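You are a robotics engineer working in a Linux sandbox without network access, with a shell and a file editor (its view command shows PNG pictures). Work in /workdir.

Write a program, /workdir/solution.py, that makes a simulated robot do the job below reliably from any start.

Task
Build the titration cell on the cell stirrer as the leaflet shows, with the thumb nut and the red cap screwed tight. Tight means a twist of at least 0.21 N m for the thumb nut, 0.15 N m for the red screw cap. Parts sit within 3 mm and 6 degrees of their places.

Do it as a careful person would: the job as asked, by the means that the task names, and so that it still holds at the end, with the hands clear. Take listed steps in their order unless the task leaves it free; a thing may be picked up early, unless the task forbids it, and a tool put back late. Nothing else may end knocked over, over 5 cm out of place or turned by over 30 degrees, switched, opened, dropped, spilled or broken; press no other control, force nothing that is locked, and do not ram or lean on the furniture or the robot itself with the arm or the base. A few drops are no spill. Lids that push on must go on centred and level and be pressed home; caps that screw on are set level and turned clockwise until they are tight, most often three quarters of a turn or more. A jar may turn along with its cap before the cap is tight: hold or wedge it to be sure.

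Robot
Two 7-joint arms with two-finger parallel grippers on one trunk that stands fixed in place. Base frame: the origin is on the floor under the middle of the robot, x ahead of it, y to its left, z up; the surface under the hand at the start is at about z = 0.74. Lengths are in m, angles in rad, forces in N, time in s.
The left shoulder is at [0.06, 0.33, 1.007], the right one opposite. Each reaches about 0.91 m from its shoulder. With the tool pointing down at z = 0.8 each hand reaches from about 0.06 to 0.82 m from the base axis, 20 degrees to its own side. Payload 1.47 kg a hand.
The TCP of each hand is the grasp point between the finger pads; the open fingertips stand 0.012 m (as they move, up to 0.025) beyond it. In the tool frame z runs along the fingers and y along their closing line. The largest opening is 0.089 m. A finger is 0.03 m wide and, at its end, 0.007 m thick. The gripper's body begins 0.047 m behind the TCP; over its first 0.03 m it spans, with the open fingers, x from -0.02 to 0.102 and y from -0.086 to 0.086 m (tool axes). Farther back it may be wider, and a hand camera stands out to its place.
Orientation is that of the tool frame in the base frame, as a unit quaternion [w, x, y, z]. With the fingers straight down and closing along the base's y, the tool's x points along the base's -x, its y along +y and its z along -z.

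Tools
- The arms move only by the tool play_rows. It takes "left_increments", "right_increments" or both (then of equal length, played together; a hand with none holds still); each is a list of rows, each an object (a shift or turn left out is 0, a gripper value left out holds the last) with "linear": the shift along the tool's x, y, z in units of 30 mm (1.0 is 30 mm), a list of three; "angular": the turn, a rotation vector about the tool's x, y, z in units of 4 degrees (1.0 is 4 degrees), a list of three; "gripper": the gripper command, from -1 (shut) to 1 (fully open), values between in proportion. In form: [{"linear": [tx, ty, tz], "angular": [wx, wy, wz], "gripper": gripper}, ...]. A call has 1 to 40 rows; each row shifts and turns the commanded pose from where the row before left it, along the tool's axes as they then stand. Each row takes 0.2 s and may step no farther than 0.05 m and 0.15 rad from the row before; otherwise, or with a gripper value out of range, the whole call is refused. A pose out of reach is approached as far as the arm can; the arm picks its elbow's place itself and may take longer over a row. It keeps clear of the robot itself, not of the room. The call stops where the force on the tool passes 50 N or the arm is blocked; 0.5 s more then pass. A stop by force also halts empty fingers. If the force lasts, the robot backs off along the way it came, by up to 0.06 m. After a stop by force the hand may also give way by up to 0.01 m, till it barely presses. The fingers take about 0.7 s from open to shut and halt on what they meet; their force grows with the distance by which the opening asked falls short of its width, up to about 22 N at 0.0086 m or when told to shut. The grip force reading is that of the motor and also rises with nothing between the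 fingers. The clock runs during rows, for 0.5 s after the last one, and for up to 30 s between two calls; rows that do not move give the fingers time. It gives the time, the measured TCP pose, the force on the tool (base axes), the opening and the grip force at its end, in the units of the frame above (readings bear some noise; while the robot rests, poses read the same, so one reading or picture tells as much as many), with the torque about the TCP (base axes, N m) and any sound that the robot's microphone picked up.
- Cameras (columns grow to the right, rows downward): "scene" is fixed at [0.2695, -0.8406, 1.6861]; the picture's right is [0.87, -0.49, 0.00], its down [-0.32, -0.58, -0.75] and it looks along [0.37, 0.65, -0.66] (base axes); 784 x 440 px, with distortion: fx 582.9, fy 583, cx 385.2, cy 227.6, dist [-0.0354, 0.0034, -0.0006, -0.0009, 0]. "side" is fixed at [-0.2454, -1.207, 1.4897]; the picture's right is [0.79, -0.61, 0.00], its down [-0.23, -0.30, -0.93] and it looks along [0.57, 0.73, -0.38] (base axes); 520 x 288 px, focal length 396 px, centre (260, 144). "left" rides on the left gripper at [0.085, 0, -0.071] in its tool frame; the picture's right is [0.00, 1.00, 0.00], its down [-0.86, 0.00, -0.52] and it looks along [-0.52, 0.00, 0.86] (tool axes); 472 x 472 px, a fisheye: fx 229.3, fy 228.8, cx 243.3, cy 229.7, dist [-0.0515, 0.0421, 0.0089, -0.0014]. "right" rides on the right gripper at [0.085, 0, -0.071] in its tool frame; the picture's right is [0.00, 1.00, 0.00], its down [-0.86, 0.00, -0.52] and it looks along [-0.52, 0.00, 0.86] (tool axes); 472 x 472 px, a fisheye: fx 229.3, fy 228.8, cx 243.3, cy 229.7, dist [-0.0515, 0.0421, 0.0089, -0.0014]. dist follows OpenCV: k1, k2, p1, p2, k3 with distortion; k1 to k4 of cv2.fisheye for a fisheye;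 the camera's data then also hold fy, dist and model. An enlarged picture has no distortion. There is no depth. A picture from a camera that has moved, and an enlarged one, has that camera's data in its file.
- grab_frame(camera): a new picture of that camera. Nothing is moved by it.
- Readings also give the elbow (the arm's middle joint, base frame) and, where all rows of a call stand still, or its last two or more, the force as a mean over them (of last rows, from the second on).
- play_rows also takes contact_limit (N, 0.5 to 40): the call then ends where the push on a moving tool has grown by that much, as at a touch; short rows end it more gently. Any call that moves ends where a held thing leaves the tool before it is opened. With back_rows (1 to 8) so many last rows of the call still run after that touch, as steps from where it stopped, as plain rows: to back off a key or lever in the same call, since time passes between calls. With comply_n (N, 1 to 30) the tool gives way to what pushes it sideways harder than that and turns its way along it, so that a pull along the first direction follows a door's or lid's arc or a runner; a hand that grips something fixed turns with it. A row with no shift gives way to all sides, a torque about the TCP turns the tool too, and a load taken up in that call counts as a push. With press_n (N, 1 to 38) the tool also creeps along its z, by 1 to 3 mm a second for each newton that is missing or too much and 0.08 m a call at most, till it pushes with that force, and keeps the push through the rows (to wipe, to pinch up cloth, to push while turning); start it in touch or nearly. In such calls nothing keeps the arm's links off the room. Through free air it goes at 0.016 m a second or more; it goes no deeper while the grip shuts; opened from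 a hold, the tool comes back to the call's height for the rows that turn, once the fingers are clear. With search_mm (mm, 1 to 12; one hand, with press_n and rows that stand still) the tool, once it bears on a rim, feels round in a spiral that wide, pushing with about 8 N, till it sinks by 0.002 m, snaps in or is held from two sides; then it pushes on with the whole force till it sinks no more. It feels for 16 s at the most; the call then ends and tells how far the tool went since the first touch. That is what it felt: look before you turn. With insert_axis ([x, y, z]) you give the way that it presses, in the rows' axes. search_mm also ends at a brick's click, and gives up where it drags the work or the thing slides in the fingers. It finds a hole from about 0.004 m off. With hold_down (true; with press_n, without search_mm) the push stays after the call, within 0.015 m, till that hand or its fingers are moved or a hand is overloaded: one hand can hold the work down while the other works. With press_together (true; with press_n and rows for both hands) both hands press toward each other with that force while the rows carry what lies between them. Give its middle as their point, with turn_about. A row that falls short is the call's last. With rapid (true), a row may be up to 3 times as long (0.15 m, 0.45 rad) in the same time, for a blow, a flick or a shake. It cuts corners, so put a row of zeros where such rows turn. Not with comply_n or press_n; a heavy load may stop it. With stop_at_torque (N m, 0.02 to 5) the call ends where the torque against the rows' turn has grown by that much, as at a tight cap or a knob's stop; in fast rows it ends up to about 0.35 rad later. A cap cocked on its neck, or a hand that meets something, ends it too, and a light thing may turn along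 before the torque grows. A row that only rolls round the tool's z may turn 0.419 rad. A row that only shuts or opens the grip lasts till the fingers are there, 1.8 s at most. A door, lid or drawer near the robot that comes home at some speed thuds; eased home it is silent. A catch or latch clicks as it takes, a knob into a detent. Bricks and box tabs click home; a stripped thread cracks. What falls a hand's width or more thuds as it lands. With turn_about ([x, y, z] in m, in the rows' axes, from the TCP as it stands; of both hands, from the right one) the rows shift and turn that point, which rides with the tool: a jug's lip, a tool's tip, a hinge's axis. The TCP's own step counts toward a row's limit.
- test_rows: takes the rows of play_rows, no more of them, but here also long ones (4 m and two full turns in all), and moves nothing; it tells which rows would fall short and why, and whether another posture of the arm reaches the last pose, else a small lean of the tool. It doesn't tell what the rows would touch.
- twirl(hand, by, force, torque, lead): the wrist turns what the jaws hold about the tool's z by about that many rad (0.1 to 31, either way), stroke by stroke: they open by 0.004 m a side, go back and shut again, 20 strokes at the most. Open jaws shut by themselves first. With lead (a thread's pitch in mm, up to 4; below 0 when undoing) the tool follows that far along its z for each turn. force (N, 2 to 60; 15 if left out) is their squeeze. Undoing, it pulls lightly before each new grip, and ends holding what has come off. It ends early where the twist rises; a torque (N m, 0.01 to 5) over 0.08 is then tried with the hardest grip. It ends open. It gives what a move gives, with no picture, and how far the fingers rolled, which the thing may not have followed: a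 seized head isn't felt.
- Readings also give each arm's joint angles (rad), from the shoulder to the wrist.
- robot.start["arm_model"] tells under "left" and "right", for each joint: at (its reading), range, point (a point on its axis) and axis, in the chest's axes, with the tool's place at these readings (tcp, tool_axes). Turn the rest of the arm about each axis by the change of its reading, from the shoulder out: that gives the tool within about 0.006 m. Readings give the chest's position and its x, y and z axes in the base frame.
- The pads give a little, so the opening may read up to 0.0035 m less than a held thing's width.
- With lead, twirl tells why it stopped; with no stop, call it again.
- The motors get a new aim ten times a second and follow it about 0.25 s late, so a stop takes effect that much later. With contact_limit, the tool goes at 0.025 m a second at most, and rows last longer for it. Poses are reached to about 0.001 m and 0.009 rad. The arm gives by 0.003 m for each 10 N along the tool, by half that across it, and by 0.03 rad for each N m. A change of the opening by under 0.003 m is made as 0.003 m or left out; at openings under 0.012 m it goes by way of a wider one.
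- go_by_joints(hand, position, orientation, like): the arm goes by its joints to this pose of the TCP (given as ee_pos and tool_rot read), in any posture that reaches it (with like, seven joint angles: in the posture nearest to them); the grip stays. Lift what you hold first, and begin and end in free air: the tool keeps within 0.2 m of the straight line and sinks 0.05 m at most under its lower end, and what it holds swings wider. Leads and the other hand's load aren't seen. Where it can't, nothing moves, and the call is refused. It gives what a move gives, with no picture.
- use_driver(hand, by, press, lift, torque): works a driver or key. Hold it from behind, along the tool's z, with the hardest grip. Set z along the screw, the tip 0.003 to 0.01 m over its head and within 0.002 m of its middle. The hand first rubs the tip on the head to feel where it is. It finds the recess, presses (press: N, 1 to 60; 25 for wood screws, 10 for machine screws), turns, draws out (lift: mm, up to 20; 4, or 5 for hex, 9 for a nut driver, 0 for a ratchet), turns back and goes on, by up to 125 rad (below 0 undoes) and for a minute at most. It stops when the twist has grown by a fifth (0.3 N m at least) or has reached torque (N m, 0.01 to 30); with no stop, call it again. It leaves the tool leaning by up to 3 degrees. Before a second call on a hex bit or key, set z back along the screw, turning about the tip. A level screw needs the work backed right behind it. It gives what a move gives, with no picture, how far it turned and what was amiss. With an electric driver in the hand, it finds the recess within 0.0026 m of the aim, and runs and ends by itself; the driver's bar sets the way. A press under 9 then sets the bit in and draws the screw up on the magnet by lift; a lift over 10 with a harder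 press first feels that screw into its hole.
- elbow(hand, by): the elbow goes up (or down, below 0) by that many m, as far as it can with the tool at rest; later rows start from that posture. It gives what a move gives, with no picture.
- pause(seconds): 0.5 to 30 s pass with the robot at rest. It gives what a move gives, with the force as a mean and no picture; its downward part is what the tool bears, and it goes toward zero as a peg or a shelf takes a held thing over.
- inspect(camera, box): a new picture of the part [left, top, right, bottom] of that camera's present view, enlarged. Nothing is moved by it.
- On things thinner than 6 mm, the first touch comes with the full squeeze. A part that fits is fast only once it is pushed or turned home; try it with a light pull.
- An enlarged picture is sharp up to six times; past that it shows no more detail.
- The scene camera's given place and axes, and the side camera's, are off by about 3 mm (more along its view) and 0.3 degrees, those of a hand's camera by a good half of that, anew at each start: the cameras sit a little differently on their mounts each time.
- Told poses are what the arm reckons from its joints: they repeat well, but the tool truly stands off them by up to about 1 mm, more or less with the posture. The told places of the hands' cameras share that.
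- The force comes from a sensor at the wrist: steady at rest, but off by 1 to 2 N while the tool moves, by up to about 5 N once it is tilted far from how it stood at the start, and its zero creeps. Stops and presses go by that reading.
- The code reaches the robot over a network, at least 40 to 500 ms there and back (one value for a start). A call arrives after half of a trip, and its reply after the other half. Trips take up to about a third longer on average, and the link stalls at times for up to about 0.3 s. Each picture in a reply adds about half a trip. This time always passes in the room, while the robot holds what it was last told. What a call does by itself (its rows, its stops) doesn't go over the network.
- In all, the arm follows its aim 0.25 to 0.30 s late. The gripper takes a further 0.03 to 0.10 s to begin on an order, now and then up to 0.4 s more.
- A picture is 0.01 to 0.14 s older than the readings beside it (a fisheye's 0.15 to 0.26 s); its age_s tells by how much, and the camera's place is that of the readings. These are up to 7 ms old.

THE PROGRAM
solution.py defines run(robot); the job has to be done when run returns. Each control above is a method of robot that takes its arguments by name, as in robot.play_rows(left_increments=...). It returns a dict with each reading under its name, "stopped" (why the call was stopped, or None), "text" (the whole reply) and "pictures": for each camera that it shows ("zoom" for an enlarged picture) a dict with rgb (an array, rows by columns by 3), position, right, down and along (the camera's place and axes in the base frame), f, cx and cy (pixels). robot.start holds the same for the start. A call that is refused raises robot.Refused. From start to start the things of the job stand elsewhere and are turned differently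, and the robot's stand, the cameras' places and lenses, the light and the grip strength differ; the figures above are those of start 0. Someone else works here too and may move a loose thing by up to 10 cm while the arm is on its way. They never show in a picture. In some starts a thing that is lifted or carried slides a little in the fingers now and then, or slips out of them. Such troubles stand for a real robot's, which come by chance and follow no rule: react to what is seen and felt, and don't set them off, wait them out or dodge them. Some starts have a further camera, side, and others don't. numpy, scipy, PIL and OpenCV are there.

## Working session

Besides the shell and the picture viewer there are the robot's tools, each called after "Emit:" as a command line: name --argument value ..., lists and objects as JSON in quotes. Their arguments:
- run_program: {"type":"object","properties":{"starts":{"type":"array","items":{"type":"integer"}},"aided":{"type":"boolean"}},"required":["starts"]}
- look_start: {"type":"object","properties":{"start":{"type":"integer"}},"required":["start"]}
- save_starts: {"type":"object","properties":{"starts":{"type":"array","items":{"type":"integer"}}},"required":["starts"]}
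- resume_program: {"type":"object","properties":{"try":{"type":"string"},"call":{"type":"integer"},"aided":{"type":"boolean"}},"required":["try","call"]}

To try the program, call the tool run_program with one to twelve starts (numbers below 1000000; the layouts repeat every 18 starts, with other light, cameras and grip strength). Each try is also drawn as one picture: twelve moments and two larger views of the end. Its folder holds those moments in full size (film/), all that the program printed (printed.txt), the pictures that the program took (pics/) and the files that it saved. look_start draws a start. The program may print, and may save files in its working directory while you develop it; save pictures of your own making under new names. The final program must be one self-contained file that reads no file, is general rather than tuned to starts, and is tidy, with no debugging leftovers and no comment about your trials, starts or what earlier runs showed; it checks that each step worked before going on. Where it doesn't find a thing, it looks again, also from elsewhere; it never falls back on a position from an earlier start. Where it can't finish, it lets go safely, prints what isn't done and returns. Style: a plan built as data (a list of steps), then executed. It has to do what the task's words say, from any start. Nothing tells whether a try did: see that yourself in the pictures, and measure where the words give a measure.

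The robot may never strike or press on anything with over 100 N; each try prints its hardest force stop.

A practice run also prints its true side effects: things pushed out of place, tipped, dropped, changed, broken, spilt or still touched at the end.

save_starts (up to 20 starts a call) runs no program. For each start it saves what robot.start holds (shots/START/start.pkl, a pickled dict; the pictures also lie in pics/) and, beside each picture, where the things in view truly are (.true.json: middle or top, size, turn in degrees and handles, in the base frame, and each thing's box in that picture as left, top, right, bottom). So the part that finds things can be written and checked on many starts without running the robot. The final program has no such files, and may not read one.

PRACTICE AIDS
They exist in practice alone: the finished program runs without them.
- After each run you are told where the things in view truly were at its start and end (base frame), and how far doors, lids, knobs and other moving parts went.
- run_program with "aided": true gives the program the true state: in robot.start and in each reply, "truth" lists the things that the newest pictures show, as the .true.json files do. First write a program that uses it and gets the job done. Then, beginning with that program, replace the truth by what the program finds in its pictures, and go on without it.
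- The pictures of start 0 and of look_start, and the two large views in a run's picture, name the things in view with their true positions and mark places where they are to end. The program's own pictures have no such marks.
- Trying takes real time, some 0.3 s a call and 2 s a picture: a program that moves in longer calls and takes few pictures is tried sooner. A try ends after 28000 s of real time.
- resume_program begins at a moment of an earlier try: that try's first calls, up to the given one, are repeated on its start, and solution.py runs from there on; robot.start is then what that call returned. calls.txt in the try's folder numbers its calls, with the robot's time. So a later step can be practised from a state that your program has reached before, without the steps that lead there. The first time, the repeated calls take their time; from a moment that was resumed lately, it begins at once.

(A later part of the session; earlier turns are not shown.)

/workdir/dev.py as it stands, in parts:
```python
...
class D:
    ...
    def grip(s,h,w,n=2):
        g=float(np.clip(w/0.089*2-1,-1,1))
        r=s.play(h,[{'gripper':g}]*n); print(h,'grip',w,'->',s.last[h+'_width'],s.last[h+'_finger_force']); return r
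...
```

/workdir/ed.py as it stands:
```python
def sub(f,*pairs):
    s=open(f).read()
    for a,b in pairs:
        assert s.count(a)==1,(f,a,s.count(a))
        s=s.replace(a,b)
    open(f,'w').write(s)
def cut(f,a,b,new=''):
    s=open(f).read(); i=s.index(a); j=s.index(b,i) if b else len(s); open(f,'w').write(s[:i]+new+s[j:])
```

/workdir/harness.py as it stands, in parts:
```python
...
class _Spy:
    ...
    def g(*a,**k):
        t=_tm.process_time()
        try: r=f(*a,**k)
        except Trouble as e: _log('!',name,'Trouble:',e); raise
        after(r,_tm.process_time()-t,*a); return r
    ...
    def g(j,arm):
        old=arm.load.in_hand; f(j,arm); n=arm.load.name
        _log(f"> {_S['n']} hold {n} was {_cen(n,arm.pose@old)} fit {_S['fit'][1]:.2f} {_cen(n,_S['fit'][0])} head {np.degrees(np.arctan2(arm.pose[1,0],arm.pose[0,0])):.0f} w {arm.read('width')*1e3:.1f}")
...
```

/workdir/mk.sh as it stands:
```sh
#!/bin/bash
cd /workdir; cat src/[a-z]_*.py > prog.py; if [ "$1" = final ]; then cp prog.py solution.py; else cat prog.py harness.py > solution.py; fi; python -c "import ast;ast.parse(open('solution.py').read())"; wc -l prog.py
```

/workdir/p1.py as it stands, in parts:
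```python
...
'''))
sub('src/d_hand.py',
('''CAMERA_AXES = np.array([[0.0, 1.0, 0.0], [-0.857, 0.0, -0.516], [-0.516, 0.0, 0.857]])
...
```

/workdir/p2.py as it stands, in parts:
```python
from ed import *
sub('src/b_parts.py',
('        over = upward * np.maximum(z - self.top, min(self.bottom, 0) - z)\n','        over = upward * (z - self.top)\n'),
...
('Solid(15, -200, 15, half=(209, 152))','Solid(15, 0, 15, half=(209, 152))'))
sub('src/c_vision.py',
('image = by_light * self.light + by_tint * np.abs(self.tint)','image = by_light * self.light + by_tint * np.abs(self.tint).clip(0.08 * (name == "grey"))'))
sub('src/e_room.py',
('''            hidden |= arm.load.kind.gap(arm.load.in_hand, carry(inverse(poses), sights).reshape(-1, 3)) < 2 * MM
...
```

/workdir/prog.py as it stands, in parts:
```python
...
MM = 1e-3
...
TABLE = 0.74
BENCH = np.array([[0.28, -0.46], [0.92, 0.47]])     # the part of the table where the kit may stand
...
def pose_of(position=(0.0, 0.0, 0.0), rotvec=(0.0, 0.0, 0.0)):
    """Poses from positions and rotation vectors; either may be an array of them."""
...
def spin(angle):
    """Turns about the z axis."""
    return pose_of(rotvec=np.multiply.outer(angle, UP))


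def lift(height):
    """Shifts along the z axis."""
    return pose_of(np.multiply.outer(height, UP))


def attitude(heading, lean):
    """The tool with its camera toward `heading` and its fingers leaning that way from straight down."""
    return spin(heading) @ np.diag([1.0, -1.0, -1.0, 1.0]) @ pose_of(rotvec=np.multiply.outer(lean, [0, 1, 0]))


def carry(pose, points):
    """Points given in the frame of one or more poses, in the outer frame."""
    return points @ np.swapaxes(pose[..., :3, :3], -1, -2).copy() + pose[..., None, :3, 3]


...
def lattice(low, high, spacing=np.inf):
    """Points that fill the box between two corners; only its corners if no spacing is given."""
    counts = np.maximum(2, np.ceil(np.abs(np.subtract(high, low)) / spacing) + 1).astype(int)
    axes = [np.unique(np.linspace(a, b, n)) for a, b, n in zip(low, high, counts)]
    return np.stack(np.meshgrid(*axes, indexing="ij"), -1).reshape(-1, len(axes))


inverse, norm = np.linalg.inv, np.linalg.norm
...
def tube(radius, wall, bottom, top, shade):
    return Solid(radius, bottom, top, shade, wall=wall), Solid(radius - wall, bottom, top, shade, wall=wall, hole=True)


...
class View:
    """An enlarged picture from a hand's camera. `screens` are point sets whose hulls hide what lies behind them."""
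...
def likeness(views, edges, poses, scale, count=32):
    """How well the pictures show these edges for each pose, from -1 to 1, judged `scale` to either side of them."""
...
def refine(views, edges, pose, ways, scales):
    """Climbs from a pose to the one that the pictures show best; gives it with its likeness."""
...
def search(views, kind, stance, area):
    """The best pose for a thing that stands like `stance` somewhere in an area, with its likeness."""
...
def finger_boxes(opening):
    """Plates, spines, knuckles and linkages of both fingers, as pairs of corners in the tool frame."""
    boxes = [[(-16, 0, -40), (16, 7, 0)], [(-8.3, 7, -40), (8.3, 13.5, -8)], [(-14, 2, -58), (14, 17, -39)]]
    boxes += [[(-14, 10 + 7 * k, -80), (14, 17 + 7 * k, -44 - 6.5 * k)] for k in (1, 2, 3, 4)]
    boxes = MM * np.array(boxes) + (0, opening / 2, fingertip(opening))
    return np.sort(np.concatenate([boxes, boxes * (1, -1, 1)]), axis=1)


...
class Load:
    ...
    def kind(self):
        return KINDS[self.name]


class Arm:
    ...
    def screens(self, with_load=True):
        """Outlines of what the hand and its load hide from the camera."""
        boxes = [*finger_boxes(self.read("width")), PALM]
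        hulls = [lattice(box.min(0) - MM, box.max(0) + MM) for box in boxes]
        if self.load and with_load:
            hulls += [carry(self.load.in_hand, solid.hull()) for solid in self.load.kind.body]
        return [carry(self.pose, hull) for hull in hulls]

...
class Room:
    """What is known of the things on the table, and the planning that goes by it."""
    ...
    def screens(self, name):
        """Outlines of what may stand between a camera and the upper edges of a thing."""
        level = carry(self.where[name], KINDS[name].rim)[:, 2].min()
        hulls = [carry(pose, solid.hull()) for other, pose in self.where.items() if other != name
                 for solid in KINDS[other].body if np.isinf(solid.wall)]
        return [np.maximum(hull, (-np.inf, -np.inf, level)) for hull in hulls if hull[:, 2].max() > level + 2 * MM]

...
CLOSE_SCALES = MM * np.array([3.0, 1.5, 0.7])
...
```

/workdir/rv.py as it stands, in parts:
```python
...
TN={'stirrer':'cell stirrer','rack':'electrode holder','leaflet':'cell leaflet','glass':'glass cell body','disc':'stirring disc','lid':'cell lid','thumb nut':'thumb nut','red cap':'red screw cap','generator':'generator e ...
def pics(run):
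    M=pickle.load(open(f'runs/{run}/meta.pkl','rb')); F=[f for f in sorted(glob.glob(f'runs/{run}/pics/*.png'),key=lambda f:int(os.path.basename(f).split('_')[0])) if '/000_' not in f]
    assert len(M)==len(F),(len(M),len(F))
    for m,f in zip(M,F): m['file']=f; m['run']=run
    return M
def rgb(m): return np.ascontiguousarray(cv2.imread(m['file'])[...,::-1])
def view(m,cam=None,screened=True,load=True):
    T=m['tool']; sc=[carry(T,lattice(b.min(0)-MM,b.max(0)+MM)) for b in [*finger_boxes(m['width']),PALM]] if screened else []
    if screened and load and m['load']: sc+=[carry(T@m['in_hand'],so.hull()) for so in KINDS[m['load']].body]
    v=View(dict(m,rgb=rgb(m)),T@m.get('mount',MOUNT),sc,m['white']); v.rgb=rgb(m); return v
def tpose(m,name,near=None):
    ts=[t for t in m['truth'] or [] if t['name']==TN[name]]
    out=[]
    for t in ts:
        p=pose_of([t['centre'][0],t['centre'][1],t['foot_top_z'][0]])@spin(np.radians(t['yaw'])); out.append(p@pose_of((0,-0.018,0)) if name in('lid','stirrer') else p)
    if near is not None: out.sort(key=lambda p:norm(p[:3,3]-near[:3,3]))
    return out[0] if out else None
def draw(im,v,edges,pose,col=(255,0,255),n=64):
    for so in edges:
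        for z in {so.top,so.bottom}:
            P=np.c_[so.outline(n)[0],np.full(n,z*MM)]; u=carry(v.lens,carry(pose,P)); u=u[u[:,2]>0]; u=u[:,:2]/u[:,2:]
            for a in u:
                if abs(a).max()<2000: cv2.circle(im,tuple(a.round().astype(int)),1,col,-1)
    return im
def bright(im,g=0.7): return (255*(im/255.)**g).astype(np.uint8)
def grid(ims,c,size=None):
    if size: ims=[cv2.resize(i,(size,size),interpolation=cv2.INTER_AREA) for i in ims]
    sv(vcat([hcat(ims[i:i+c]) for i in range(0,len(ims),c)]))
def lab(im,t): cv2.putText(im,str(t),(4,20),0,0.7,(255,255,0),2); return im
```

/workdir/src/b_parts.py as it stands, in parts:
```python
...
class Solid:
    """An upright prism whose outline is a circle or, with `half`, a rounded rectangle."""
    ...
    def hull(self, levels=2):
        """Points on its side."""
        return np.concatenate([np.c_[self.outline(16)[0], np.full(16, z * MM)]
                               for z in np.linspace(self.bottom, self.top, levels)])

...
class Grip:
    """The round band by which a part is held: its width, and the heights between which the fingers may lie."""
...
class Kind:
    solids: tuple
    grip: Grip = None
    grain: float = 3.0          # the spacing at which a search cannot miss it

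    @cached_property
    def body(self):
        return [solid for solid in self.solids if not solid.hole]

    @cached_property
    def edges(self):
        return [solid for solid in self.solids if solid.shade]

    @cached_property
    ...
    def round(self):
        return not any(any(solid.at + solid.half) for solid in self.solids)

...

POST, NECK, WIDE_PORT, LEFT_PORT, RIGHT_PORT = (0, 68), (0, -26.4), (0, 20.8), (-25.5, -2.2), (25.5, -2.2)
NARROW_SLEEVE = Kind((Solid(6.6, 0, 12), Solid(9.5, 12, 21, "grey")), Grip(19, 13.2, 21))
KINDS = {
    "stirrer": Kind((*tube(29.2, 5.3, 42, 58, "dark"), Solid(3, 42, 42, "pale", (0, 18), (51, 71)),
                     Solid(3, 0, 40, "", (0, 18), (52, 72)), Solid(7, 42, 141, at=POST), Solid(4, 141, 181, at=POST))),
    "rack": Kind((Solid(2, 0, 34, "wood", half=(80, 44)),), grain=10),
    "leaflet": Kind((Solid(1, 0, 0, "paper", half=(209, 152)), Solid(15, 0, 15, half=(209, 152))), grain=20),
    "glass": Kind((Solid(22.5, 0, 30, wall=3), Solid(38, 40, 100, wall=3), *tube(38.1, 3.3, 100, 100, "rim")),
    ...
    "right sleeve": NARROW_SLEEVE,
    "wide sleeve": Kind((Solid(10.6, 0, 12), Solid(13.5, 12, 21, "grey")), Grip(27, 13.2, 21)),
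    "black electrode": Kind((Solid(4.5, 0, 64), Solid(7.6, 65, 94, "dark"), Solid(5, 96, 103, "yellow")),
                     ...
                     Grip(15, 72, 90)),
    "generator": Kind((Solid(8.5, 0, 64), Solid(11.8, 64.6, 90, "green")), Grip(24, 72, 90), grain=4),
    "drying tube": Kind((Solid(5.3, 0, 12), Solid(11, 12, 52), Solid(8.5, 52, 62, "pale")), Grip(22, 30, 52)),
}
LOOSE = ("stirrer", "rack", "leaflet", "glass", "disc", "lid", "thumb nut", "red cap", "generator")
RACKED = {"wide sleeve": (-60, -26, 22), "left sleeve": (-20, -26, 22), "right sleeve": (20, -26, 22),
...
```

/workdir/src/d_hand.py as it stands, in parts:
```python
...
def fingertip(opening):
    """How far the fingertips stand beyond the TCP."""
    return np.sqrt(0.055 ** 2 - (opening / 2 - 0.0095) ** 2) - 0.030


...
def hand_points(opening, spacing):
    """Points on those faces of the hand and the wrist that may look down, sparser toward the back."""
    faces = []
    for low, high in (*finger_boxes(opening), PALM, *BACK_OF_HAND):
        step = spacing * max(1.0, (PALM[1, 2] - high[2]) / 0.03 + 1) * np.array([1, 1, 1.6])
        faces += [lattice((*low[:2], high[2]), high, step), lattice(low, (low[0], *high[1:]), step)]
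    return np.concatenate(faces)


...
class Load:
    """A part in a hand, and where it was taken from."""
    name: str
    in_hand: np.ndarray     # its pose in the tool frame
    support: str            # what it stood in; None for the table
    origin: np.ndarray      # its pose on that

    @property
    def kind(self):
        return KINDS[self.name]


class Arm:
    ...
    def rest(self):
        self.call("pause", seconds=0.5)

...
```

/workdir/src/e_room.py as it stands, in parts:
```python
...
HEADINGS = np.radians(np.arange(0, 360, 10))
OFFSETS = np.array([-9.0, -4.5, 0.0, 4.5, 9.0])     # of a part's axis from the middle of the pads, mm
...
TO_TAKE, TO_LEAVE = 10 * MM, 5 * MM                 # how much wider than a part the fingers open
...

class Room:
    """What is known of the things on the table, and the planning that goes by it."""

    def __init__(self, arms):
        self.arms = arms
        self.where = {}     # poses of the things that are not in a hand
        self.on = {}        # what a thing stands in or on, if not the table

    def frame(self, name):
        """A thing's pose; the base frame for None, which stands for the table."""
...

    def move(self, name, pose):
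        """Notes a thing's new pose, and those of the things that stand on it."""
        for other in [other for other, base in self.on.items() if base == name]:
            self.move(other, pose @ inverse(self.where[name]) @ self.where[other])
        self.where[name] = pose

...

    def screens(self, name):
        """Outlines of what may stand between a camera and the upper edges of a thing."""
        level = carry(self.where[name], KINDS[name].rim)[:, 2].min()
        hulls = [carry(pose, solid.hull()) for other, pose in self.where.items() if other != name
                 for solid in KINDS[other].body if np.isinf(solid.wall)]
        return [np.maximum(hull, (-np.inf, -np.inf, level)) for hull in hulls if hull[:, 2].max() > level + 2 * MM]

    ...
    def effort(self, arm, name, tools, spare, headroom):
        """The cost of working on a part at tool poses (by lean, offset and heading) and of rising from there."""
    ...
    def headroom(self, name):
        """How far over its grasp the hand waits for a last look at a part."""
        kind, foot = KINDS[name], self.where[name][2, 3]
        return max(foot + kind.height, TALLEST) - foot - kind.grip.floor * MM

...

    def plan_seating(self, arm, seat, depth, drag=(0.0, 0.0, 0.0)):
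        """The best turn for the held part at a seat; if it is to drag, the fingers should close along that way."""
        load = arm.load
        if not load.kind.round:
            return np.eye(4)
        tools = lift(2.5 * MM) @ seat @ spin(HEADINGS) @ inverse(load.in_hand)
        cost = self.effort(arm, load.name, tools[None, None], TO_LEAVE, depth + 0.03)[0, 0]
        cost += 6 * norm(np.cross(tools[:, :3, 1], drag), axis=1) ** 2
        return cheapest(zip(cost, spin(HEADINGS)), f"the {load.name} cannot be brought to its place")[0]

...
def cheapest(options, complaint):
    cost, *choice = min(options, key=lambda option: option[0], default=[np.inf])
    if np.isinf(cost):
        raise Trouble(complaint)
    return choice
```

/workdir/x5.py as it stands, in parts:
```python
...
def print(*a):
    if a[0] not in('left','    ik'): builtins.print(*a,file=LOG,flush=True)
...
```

View /workdir/v/a.png

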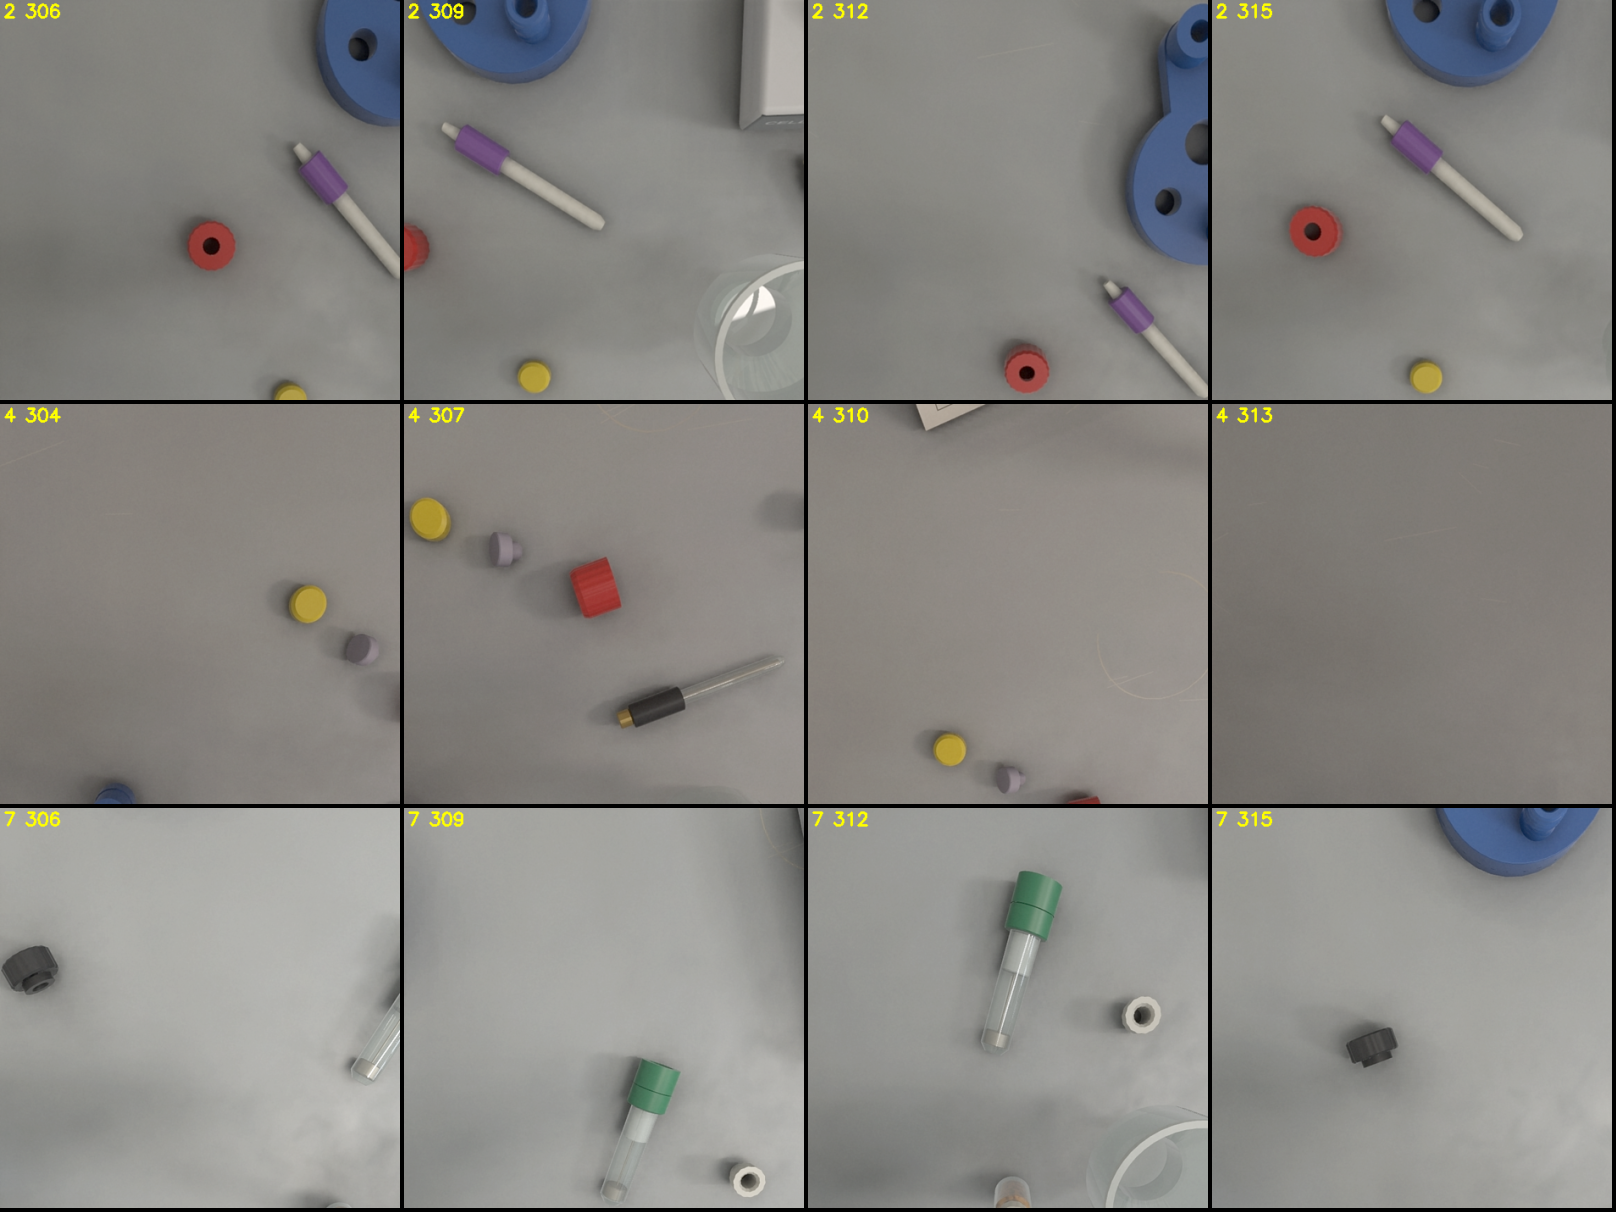

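```bash
cd /workdir && cp -r src src_bak_0010 && python - <<'E'
from ed import *
sub('src/b_parts.py',
('''    grain: float = 3.0          # the spacing at which a search cannot miss it
''','''    grain: float = 3.0          # the spacing at which a search cannot miss it
    upright: tuple = None       # of a toppled part: the position and rotation vector of its own frame
'''),
('''POST, NECK, WIDE_PORT''','''def toppled(kind, slope, *shades):
    """A part on its side, with its top toward x and `slope` degrees up, and with these shades for its solids."""
    band = max(kind.solids, key=lambda solid: solid.radius)
    middle, turn = (band.bottom + band.top) / 2, np.radians(90 - slope) * np.array([0, 1, 0])
    solids = [Solid(1, band.radius - share * solid.radius, band.radius + share * solid.radius, shown,
                    ((solid.bottom + solid.top) / 2 - middle, 0), ((solid.top - solid.bottom) / 2 - 1, solid.radius - 1))
              for solid, shade in zip(kind.solids, shades) for share, shown in ((1.0, ""), (0.4, shade))]
    frame = pose_of(MM * np.array([band.bottom - middle, 0, band.radius]), turn) @ lift(-band.bottom * MM)
    return Kind(tuple(solids), Grip(kind.grip.width, 1.5, band.radius), 4.0, (frame[:3, 3], turn))


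POST, NECK, WIDE_PORT'''),
('''LOOSE = (''','''KINDS.update({f"toppled {name}": toppled(KINDS[name], *lie) for name, lie in {
    "disc": (0, "", "yellow"), "thumb nut": (0, "dark", "dark"), "red cap": (0, "red", "red"),
    "septum": (32, "grey", "grey"), "black electrode": (3, "", "dark", "yellow"),
    "gas tube": (3, "pale", "purple", ""), "generator": (3, "pale", "green")}.items()})
LOOSE = ('''))
E
./mk.sh; cat > s2.py <<'E'
from rv import *
def truthpose(t):
    return np.array(t['centre']),t['tilt'],t['yaw']
ims=[]
for r in ['035_start2','035_start4','035_start7']:
    M=pics(r)
    for i,m in enumerate(M):
        if m['step'].startswith('drop') and 'overlook' in m['why'] and 'review' not in m['why'] and 'seek' not in m['why']:
            name=m['step'][5:]
            v=view(m); T=m['tool']
            sc=[carry(T,lattice(b.min(0)-MM,b.max(0)+MM)) for b in [*finger_boxes(m['width']),PALM]]+[carry(p,so.hull()) for n,p in m['where'].items() if n!='leaflet' for so in KINDS[n].body]
            v2=View(dict(m,rgb=rgb(m)),T@m['mount'],sc,m['white'])
            eye=v.eye; spot=eye[:2]
            ts=[t for t in m['truth'] if t['name']==TN[name] and t['foot_top_z'][0]<0.745]
            if not ts: print(r,name,'not in view'); continue
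            t=ts[0]; out=[]; im=bright(v.rgb)
            for st in (name,'toppled '+name):
                if st not in KINDS: continue
                t0=time.time(); k=KINDS[st]
                p,s=search([v2],k,lift(TABLE),np.clip(spot+[[-0.22],[0.22]],*BENCH))
                own=p@pose_of(*k.upright) if k.upright else p
                c=carry(own,np.array([[0,0,KINDS[name].height/2]]))[0]
                out.append(f"{st[:7]} {s:.2f} err {np.round((c-t['centre'])*1e3,1)} {time.time()-t0:.1f}s")
                draw(im,v,k.edges,p,(255,0,255) if st==name else (0,255,255))
            print(r[-1],name,'tilt',t['tilt'],*out,sep=' | ')
E
python s2.py
```

```text
1335 prog.py
2 | disc | tilt | 0 | disc 0.88 err [-0.   1.7  0.5] 0.0s | toppled 0.63 err [2.5 0.8 4.6] 0.4s
2 | thumb nut | tilt | 0 | thumb n 0.92 err [-0.3  1.7 -0.2] 0.0s | toppled 0.60 err [3.5 4.6 5.9] 0.9s
2 | red cap | tilt | 0 | red cap 0.81 err [0.5 0.2 0. ] 0.0s | toppled 0.49 err [ 1.3 -0.2  2.4] 0.8s
2 | generator | tilt | 0 | generat 0.91 err [-0.2  1.1  0. ] 0.0s | toppled 0.54 err [ 33.2  10.9 -34.2] 2.0s
2 | gas tube | tilt | 87 | gas tub 0.75 err [10.1 10.6 43. ] 0.1s | toppled 0.95 err [ 0.3  2.1 -0.4] 2.5s
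2 | black electrode | tilt | 87 | black e 0.37 err [  12.5 -140.1   44.5] 0.1s | toppled 0.72 err [ 0.4  1.6 -0.1] 2.2s
2 | drying tube | tilt | 0 | drying  0.98 err [1.3 0.4 0. ] 0.1s
2 | septum | tilt | 180 | septum 0.44 err [147.3 -25.1   0.4] 0.1s | toppled 0.42 err [153.7 -23.4   1.5] 1.1s
2 | left sleeve | tilt | 0 | left sl 0.23 err [25.6 64.4  0.5] 0.1s
4 | disc | tilt | 180 | disc 0.86 err [0.1 2.1 0.5] 0.0s | toppled 0.62 err [ 2.  -0.1  4.6] 0.5s
4 | thumb nut | tilt | 180 | thumb n 0.53 err [-24.8  -8.2  -0.2] 0.0s | toppled 0.59 err [ 4.8 10.8  5.9] 1.0s
4 | red cap | tilt | 90 | red cap 0.74 err [ 0.2  2.3 -2. ] 0.0s | toppled 0.61 err [0.3 1.3 0.4] 1.0s
4 | black electrode | tilt | 87 | black e 0.34 err [ 4.2 29.  44.5] 0.1s | toppled 0.68 err [ 0.9  0.5 -0.1] 2.5s
4 | drying tube | tilt | 0 | drying  0.96 err [-0.3  0.7  0. ] 0.1s
4 | septum | tilt | 58 | septum 0.34 err [-38.7 -18.    0.4] 0.1s | toppled 0.37 err [-22.2 -38.9   1.5] 1.0s
4 | left sleeve | tilt | 0 | left sl 0.34 err [ 19.3 110.9   0.5] 0.1s
7 | disc | tilt | 180 | disc 0.85 err [0.5 1.3 0.5] 0.0s | toppled 0.61 err [ 3.4 -0.4  4.6] 0.4s
7 | thumb nut | tilt | 90 | thumb n 0.67 err [ 3.3  3.8 -5.2] 0.0s | toppled 0.75 err [-0.2  1.6  0.9] 1.1s
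7 | generator | tilt | 87 | generat 0.66 err [ 16.2 -14.1  34. ] 0.0s | toppled 0.67 err [ 1.8 -0.2 -0.2] 2.7s
7 | gas tube | tilt | 87 | gas tub 0.66 err [ 14.5 -14.9  43. ] 0.1s | toppled 0.91 err [ 1.3  0.  -0.4] 2.1s
7 | black electrode | tilt | 87 | black e 0.31 err [ 8.1 -8.2 44.5] 0.1s | toppled 0.68 err [ 0.3  0.7 -0.1] 2.2s
7 | drying tube | tilt | 0 | drying  0.94 err [0.6 0.2 0. ] 0.1s
7 | left sleeve | tilt | 0 | left sl 0.30 err [84.1 50.5  0.5] 0.1s
```

```bash
cd /workdir && cat > s3.py <<'E'
from rv import *
from dataclasses import replace
def variants(k):
    s=k.solids[1]; r=s.radius
    bore=r-(3.3 if r<10 else 3.2)
    return {'old':k.edges,'grey+top':k.edges+[Solid(r,21,21,'pale')],'grey+ring':k.edges+list(tube(r,r-bore,21,21,'pale')),'top':[Solid(r,21,21,'pale')],'pale':[Solid(r,12,21,'pale')]}
res={}
for run in sorted(glob.glob('runs/031_*')+glob.glob('runs/030_*')):
    run=run[5:]
    try: M=pics(run)
    except Exception as e: continue
    for m in M:
        if 'measure' not in m['why'] or 'where' not in m: continue
        v=view(m)
        def off(n):
            u=carry(v.lens,carry(m['where'][n],KINDS[n].rim)); return norm((u[:,:2]/u[:,2:]).mean(0)-236)
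        name=min((n for n in m['where'] if n!='leaflet'),key=off)
        if 'sleeve' not in name: continue
        ro=Room([]); ro.where=m['where']; T=m['tool']
        sc=[carry(T,lattice(b.min(0)-MM,b.max(0)+MM)) for b in [*finger_boxes(m['width']),PALM]]+ro.screens(name)
        if m['load']: sc+=[carry(T@m['in_hand'],so.hull()) for so in KINDS[m['load']].body]
        v=View(dict(m,rgb=rgb(m)),T@m['mount'],sc,m['white'])
        tp=tpose(m,name,m['where'][name])
        if tp is None or norm((tp-m['where'][name])[:3,3])>0.006: continue
        for key,edges in variants(KINDS[name]).items():
            nearby=pose_of(MM*lattice((-9,-9,0),(9,9,0),3))@m['where'][name]
            pose=nearby[likeness([v],edges,nearby,3*MM).argmax()]
            pose,_=refine([v],edges,pose,np.eye(6)[:2],CLOSE_SCALES)
            res.setdefault((m['on'].get(name),key),[]).append([*((pose-tp)[:2,3]*1e3),likeness([v],edges,pose[None],2*MM)[0]])
for k,a in sorted(res.items(),key=str):
    a=np.array(a); e=norm(a[:,:2],axis=1); print(k,len(a),'rms %.2f p95 %.2f max %.2f'%(np.sqrt((e**2).mean()),np.percentile(e,95),e.max()),'like min %.2f p5 %.2f med %.2f'%(a[:,2].min(),np.percentile(a[:,2],5),np.median(a[:,2])))
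E
time python s3.py
```

```text
('lid', 'grey+ring') 119 rms 2.35 p95 2.09 max 15.20 like min -0.00 p5 0.82 med 0.98
('lid', 'grey+top') 119 rms 1.90 p95 1.88 max 12.38 like min 0.00 p5 0.86 med 0.99
('lid', 'old') 119 rms 4.39 p95 1.66 max 35.59 like min 0.00 p5 0.85 med 0.98
('lid', 'pale') 119 rms 1.96 p95 1.86 max 11.30 like min 0.01 p5 0.87 med 1.00
('lid', 'top') 119 rms 2.04 p95 1.98 max 11.30 like min 0.02 p5 0.87 med 1.00
('rack', 'grey+ring') 88 rms 1.28 p95 2.73 max 3.27 like min 0.86 p5 0.88 med 0.92
('rack', 'grey+top') 88 rms 1.23 p95 2.77 max 3.23 like min 0.79 p5 0.83 med 0.88
('rack', 'old') 88 rms 1.23 p95 2.76 max 3.17 like min 0.60 p5 0.66 med 0.77
('rack', 'pale') 88 rms 1.26 p95 2.70 max 3.32 like min 0.84 p5 0.88 med 0.98
('rack', 'top') 88 rms 1.27 p95 2.70 max 3.32 like min 0.99 p5 0.99 med 1.00
real	0m39.101s
user	0m36.655s
sys	0m0.950s
```

```bash
cd /workdir && cat >> s3.py <<'E'
for on in ('lid','rack'):
    o=np.array(res[on,'old']); good=o[:,2]>0.5
    for key in ('old','grey+top','pale','top'):
        a=np.array(res[on,key]); d=(a-o)[good,:2]; e=a[good,:2]
        print(on,key,'diff rms',np.sqrt((d**2).mean(0)).round(2),'max',norm(d,axis=1).max().round(2),'err mean',e.mean(0).round(2),'std',e.std(0).round(2),'n',good.sum())
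E
python s3.py | tail -8; cat > s4.py <<'E'
from rv import *
from dataclasses import replace
for r in ['035_start2','035_start4','035_start7']:
    M=pics(r)
    for m in M:
        if m['step']=='drop left sleeve' and 'overlook' in m['why'] and 'review' not in m['why']:
            T=m['tool']; name='left sleeve'
            sc=[carry(T,lattice(b.min(0)-MM,b.max(0)+MM)) for b in [*finger_boxes(m['width']),PALM]]+[carry(p,so.hull()) for n,p in m['where'].items() if n!='leaflet' for so in KINDS[n].body]
            v=View(dict(m,rgb=rgb(m)),T@m['mount'],sc,m['white'])
            t=[t for t in m['truth'] if t['name']==TN[name] and t['foot_top_z'][0]<0.745][0]
            for key,so in {'pale':Solid(9.5,12,21,'pale'),'top':Solid(9.5,21,21,'pale')}.items():
                p,s=search([v],Kind((Solid(6.6,0,12),so)),lift(TABLE),np.clip(v.eye[:2]+[[-0.22],[0.22]],*BENCH))
                print(r,key,round(s,2),((p[:2,3]-t['centre'][:2])*1e3).round(1))
E
python s4.py
```

```text
lid old diff rms [0. 0.] max 0.0 err mean [ 0.19 -0.33] std [1.75 2.89] n 116
lid grey+top diff rms [0.82 2.5 ] max 28.34 err mean [ 0.13 -0.15] std [1.   0.71] n 116
lid pale diff rms [0.68 2.61] max 28.98 err mean [ 0.09 -0.12] std [1.15 0.69] n 116
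lid top diff rms [0.72 2.63] max 28.98 err mean [ 0.15 -0.2 ] std [1.16 0.74] n 116
rack old diff rms [0. 0.] max 0.0 err mean [-0.01 -0.04] std [0.84 0.9 ] n 88
rack grey+top diff rms [0.04 0.05] max 0.25 err mean [-0.01 -0.06] std [0.84 0.9 ] n 88
rack pale diff rms [0.25 0.18] max 0.49 err mean [-0.2  -0.02] std [0.84 0.93] n 88
rack top diff rms [0.17 0.2 ] max 0.76 err mean [ 0.01 -0.16] std [0.86 0.92] n 88
035_start2 pale 0.99 [180.8 -26. ]
035_start2 top 0.98 [-0.2  1.1]
035_start4 pale 0.97 [-0.4 -0.4]
035_start4 top 0.97 [-0.4 -0.4]
035_start7 pale 0.97 [0.2 0.7]
035_start7 top 0.97 [0.2 0.8]
```

```bash
cd /workdir && python - <<'E'
from ed import *
sub('src/b_parts.py',
('Solid(9.5, 12, 21, "grey")','Solid(9.5, 12, 21, "pale")'),
('Solid(13.5, 12, 21, "grey")','Solid(13.5, 12, 21, "pale")'),
('''Kind((Solid(8.5, 0, 64), Solid(11.8, 64.6, 90, "green")), Grip(24, 72, 90), grain=4),''',
'''Kind((Solid(8.5, 0, 45), Solid(8.5, 45, 64), Solid(11.8, 64.6, 90, "green")), Grip(24, 72, 90),
                      grain=4),'''),
('''    "disc": (0, "", "yellow"), "thumb nut": (0, "dark", "dark"), "red cap": (0, "red", "red"),
    "septum": (32, "grey", "grey"), "black electrode": (3, "", "dark", "yellow"),
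    "gas tube": (3, "pale", "purple", ""), "generator": (3, "pale", "green")}.items()})
''','''    "disc": (0, "", "yellow"), "thumb nut": (0, "dark", "dark"), "black electrode": (3, "", "dark", "yellow"),
    "gas tube": (3, "pale", "purple", ""), "generator": (3, "", "pale", "green")}.items()})
'''))
E
./mk.sh; cat > s5.py <<'E'
from rv import *
ims=[]
def scr(m,name):
    ro=Room([]); ro.where=m['where']; T=m['tool']
    sc=[carry(T,lattice(b.min(0)-MM,b.max(0)+MM)) for b in [*finger_boxes(m['width']),PALM]]+ro.screens(name)
    if m['load']: sc+=[carry(T@m['in_hand'],so.hull()) for so in KINDS[m['load']].body]
    return View(dict(m,rgb=rgb(m)),T@m['mount'],sc,m['white'])
flat=[]
for run in sorted(glob.glob('runs/031_*')+glob.glob('runs/030_*')):
    run=run[5:]
    try: M=pics(run)
    except Exception: continue
    for m in M:
        if 'measure' not in m['why'] or 'where' not in m or m['on'].get('disc')!='glass' or 'lid' in m['on'] or m['step']=='fit the lid': continue
        if not ('check_seat' in m['why'] or m['why'][-4]=='offset' or ('offset' in m['why'] and 'confirm' not in m['why'])): continue
        v=scr(m,'disc'); g=m['where']['glass']; t=[t for t in m['truth'] if t['name']==TN['disc']]
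        out=[]; im=bright(rgb(m))
        for st in ('disc','toppled disc'):
            p,s=search([v],KINDS[st],lift(g[2,3]+0.004),g[:2,3]+[[-0.012],[0.012]])
            out.append((s,((p[:2,3]-t[0]['centre'][:2])*1e3).round(1) if t else None)); draw(im,v,KINDS[st].edges,p,(255,0,255) if st=='disc' else (0,0,255))
        if t and t[0]['tilt'] not in (0,180) or out[0][0]<out[1][0]+0.15 or out[0][0]<0.6: print(run,m['n'],t and t[0]['tilt'],out); ims.append(lab(im,f"{run[-2:]} {m['n']}"))
        else: flat.append([out[0][0],out[1][0]])
flat=np.array(flat); print(len(flat),flat.min(0),flat.max(0))
grid(ims[:12],4,400)
E
python s5.py
```

```text
1335 prog.py
031_start40 152 0 [(np.float64(0.8788931965827942), array([ 0.5, -0.3])), (np.float64(0.7651429772377014), array([-0.2,  2.5]))]
031_start50 194 0 [(np.float64(0.3274369537830353), array([-1.6,  0.6])), (np.float64(0.3601812720298767), array([-1.3,  0.9]))]
031_start50 199 0 [(np.float64(0.2940121293067932), array([-1.1,  1.2])), (np.float64(0.26829397678375244), array([-5. , -0.2]))]
031_start51 108 90 [(np.float64(0.6378544569015503), array([-1.1, -1.4])), (np.float64(0.9397808909416198), array([ 0.1, -0.1]))]
031_start51 113 90 [(np.float64(0.6322859525680542), array([-1.1, -1.4])), (np.float64(0.9401796460151671), array([ 0.2, -0.2]))]
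031_start51 119 90 [(np.float64(0.6311120390892029), array([-0.9, -1.5])), (np.float64(0.9384460449218749), array([ 0.3, -0.2]))]
031_start51 125 90 [(np.float64(0.6189758777618408), array([0.4, 1.9])), (np.float64(0.9429453015327453), array([ 0.4, -0.4]))]
031_start51 131 90 [(np.float64(0.628127932548523), array([-0.7, -1.7])), (np.float64(0.9412401914596559), array([ 0.4, -0.3]))]
60 [0.91824597 0.65733099] [0.95751667 0.74529606]
```

View /workdir/v/a.png

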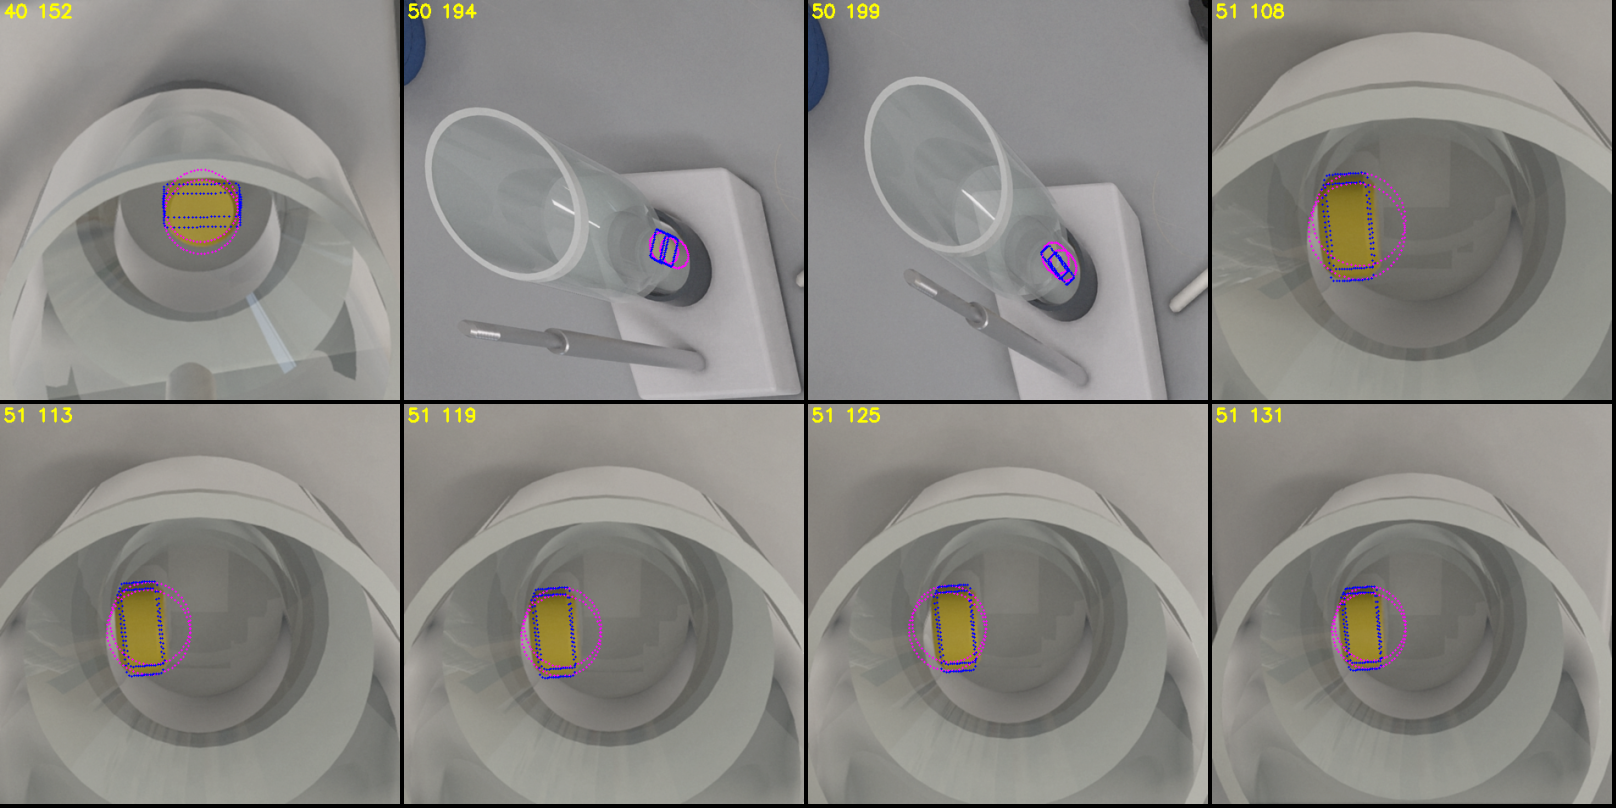

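```bash
cd /workdir && python - <<'E'
from ed import *
# vision: stances
open('src/c_vision.py','a').write('''

def stances(name):
    """The names of a part in the ways it may come to rest."""
    return [stance for stance in (name, f"toppled {name}") if stance in KINDS]


def search_fallen(views, name, floor, area):
    """The best likeness for a part that has fallen onto a floor somewhere in an area, with its stance and pose."""
    finds = {stance: search(views, KINDS[stance], lift(floor), area) for stance in stances(name)}
    return max((score, stance, pose) for stance, (pose, score) in finds.items())
''')
sub('src/d_hand.py',
('''        faces += [lattice((*low[:2], high[2]), high, step), lattice(low, (low[0], *high[1:]), step)]
''','''        faces += [lattice((*low[:2], high[2]), high, step), lattice(low, (low[0], *high[1:]), step),
                  lattice((high[0], *low[1:]), high, 2 * step)]
'''),
('''    """A part in a hand, and where it was taken from."""
    name: str
    in_hand: np.ndarray     # its pose in the tool frame
    support: str            # what it stood in; None for the table
    origin: np.ndarray      # its pose on that
''','''    """A part in a hand. A place is what it stands on (None for the table) and its pose on that."""
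    name: str
    in_hand: np.ndarray     # its pose in the tool frame
    origin: tuple           # the place that it was taken from
    target: tuple           # the place that it is bound for
'''))
sub('src/e_room.py',
('''class Room:
''','''def righting_grasps(grip):
    """Tool poses in a toppled part's frame, by lean and offset, with the fingers pointing to its foot; their cost."""
    leans, offsets = np.radians([-35, -25, -15, -5, 55, 60, 65]), OFFSETS[1:] + 4.5
    corner = 16 * np.abs(np.sin(leans))[:, None]        # how far the pads' lowest corner is under their end's middle
    ends = pose_of(MM * np.stack(np.broadcast_arrays(offsets - corner, 0, grip.floor + corner), -1))
    poses = ends @ attitude(np.pi * (leans > 0), leans)[:, None] @ lift(-fingertip(grip.width * MM))
    return poses[:, :, None], offsets[:, None] / 6


class Room:
'''),
('''    def move(self, name, pose):
''','''    def pose_at(self, support, seat):
        return self.frame(support) @ seat

    def put(self, name, support, seat):
        self.where[name] = self.pose_at(support, seat)
        if support:
            self.on[name] = support

    def remove(self, name):
        """Forgets where a thing is; gives what it stood on."""
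        self.where.pop(name, None)
        return self.on.pop(name, None)

    def move(self, name, pose):
'''),
('''    def screens(self, name):
''','''    def outlines(self):
        return [carry(pose, solid.hull()) for name, pose in self.where.items() for solid in KINDS[name].body]

    def free_spot(self, near):
        """A pose on the table, well away from all things and not far from a point."""
        spots = lattice((0.38, -0.3, TABLE), (0.68, 0.3, TABLE), 0.02)
        room = np.min([norm((spots - pose[:3, 3])[:, :2], axis=1) - KINDS[name].extent
                       for name, pose in self.where.items() if name != "leaflet"], 0)
        return pose_of(spots[np.argmax(room.clip(max=0.1) - 0.15 * norm(spots - near, axis=1))])

    def screens(self, name):
'''),
('''    def plan_seating(self''','''    def plan_righting(self, name, seat, depth):
        """The arm, and its tool's pose in a toppled part's frame, that stand the part up best at a seat."""
        grasps, hold = righting_grasps(KINDS[name].grip)
        standing = seat @ spin(HEADINGS) @ inverse(pose_of(*KINDS[name].upright)) @ grasps
        options = []
        for arm in self.arms:
            total = hold + self.effort(arm, name, self.where[name] @ grasps, TO_TAKE, self.headroom(name))
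            total += self.effort(arm, name, standing, TO_LEAVE, depth + 0.03).min(2, keepdims=True)
            options.append((total.min(), arm, grasps[np.unravel_index(total.argmin(), total.shape)]))
        return cheapest(options, f"no grasp stands the {name} up")

    def plan_seating(self'''))
E
./mk.sh; cat tp.py | head -60
```

```text
1390 prog.py
import sys,time,pickle
exec(open('prog.py').read())
from lay import layout
TN={'stirrer':'cell stirrer','rack':'electrode holder','glass':'glass cell body','disc':'stirring disc','lid':'cell lid','thumb nut':'thumb nut','red cap':'red screw cap','generator':'generator electrode'}
LEAF={0:(.897,-.09),1:(.878,-.202),2:(.839,-.02),3:(.913,-.109),5:(.864,-.127),6:(.859,-.132),7:(.888,-.088),8:(.829,-.019),9:(.82,-.142),10:(.806,-.147),12:(.83,-.08),13:(.789,-.061)}
class Fake:
    class Refused(Exception): pass
    def __init__(s,n): s.start=pickle.load(open(f'shots/{n}/start.pkl','rb'))
def world(job,s):
    for t in layout(s):
        for n,tn in TN.items():
            if t['name']==tn:
                p=pose_of([*t['centre'][:2],TABLE])
                if not KINDS[n].round: p=p@spin(np.radians(t['yaw']))
                job.where[n]=p@pose_of((0,-0.018,0)) if n in('lid','stirrer') else p
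        if t['name']=='rubber septum': rk=pose_of([*t['centre'][:2],TABLE])@spin(np.radians(t['yaw']))@pose_of((-.06,.026,0))
    job.where['rack']=rk
    for n,sl in RACKED.items(): job.where[n]=pose_of(carry(rk,MM*np.array([sl]))[0])
    far=max(carry(p,KINDS[n].points)[:,0].max() for n,p in job.where.items() if p[1,3]<0.1)
    job.where['leaflet']=pose_of((*LEAF.get(s,(max(far+0.095,0.79),-0.1)),TABLE))@spin(-np.pi/2)@LEAFLET_STANCE
def setp(arm,pose,q=None):
    if q is None: q=arm.kinematics.solve(pose[None])[0][0]
    r=arm.readings; h=arm.side; r[h+'_ee_pos']=pose[:3,3]; r[h+'_tool_rot']=np.roll(Rotation.from_matrix(pose[:3,:3]).as_quat(),1); r[h+'_joint angles']=q; r[h+'_elbow']=arm.kinematics.forward(q[None])[1][0,3]
N=[0]
def sw(a,p,q): N[0]+=1; setp(a,p,q)
Arm.swing=sw
Arm.rest=lambda a:None
Arm.open_to=lambda a,w:a.readings.__setitem__(a.side+'_width',min(w,0.089))
_ch=cheapest; C=[0]
def cheapest(o,c): o=list(o); C[0]=min(x[0] for x in o); return _ch(o,c)
def fol(a,poses,**k): setp(a,poses[-1]); a.aim=poses[-1]; return False
Arm.follow=fol; Arm.ease=lambda a,i:None; Arm.look=lambda *a:type('V',(),{'white':0}); Arm.press_along=lambda *a:None
Arm.swing=lambda a,p,q:(sw(a,p,q),setattr(a,'aim',p))
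Job.measure=lambda j,a,n:j.where[n]; Job.review=lambda j,a,s:bool(j.overlook(a,s)); Job.check_hold=lambda *a:None
def co(j,a,n,g): fol(a,[j.where[n]@g]); a.open_to(KINDS[n].grip.width*MM); return inverse(g)
def lo(j,a,g,d): j.go(a,j.room.above(a,lift(d)@g)); fol(a,[g]); return True
Job.close_on=co; Job.lower=lo
_pt=Room.plan_transfer
def pt(r,n,*a): x=_pt(r,n,*a); out.append(f"{n[:2]} {x[0].side[0]}{d(x[1])}"+(f"h{np.degrees(np.arctan2(x[1][1,0],x[1][0,0])):.0f}" if n=='lid' else '')+f":{C[0]:.0f}"); return x
Room.plan_transfer=pt
def d(g): return f"{np.degrees(np.arcsin(g[2,0])):.0f}"
if __name__=='__main__':
  for s in map(int,sys.argv[1].split(',')) if len(sys.argv)>1 else range(18):
    job=Job(Fake(s)); out=[]; t0=time.time(); N[0]=0; room=job.room
    try:
        for arm in job.arms:
            for spot in SURVEY_SPOTS[arm.side]: job.overlook(arm,spot)
            job.park(arm)
        world(job,s); room.on.update(dict.fromkeys(RACKED,'rack'))
        for st in PLAN:
            if isinstance(st,(Fit,Calibrate)): st(job)
            elif isinstance(st,Centre):
                O=[MM*np.array([5*np.cos(a),5*np.sin(a),0]) for a in (s,s+2,s+4)]+[np.zeros(3)]
                Centre.offset=lambda c,j,a:O.pop(0); st(job)
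            elif isinstance(st,Screw):
                n=st.part; arm,g,stroke=room.plan_strokes(n,lift(-7*MM)@job.where[n]); out.append(f"S {arm.side[0]}{d(g)}/{stroke:.1f}")
                job.make_way_for(arm); job.go(arm,room.above(arm,lift(.015)@job.where[n]@g)); job.where[n]=lift(-7*MM)@job.where[n]
        for arm in job.arms: job.park(arm)
    except Trouble as e: out.append('TROUBLE '+str(e))
    print(s,'|'.join(out),flush=True)
```

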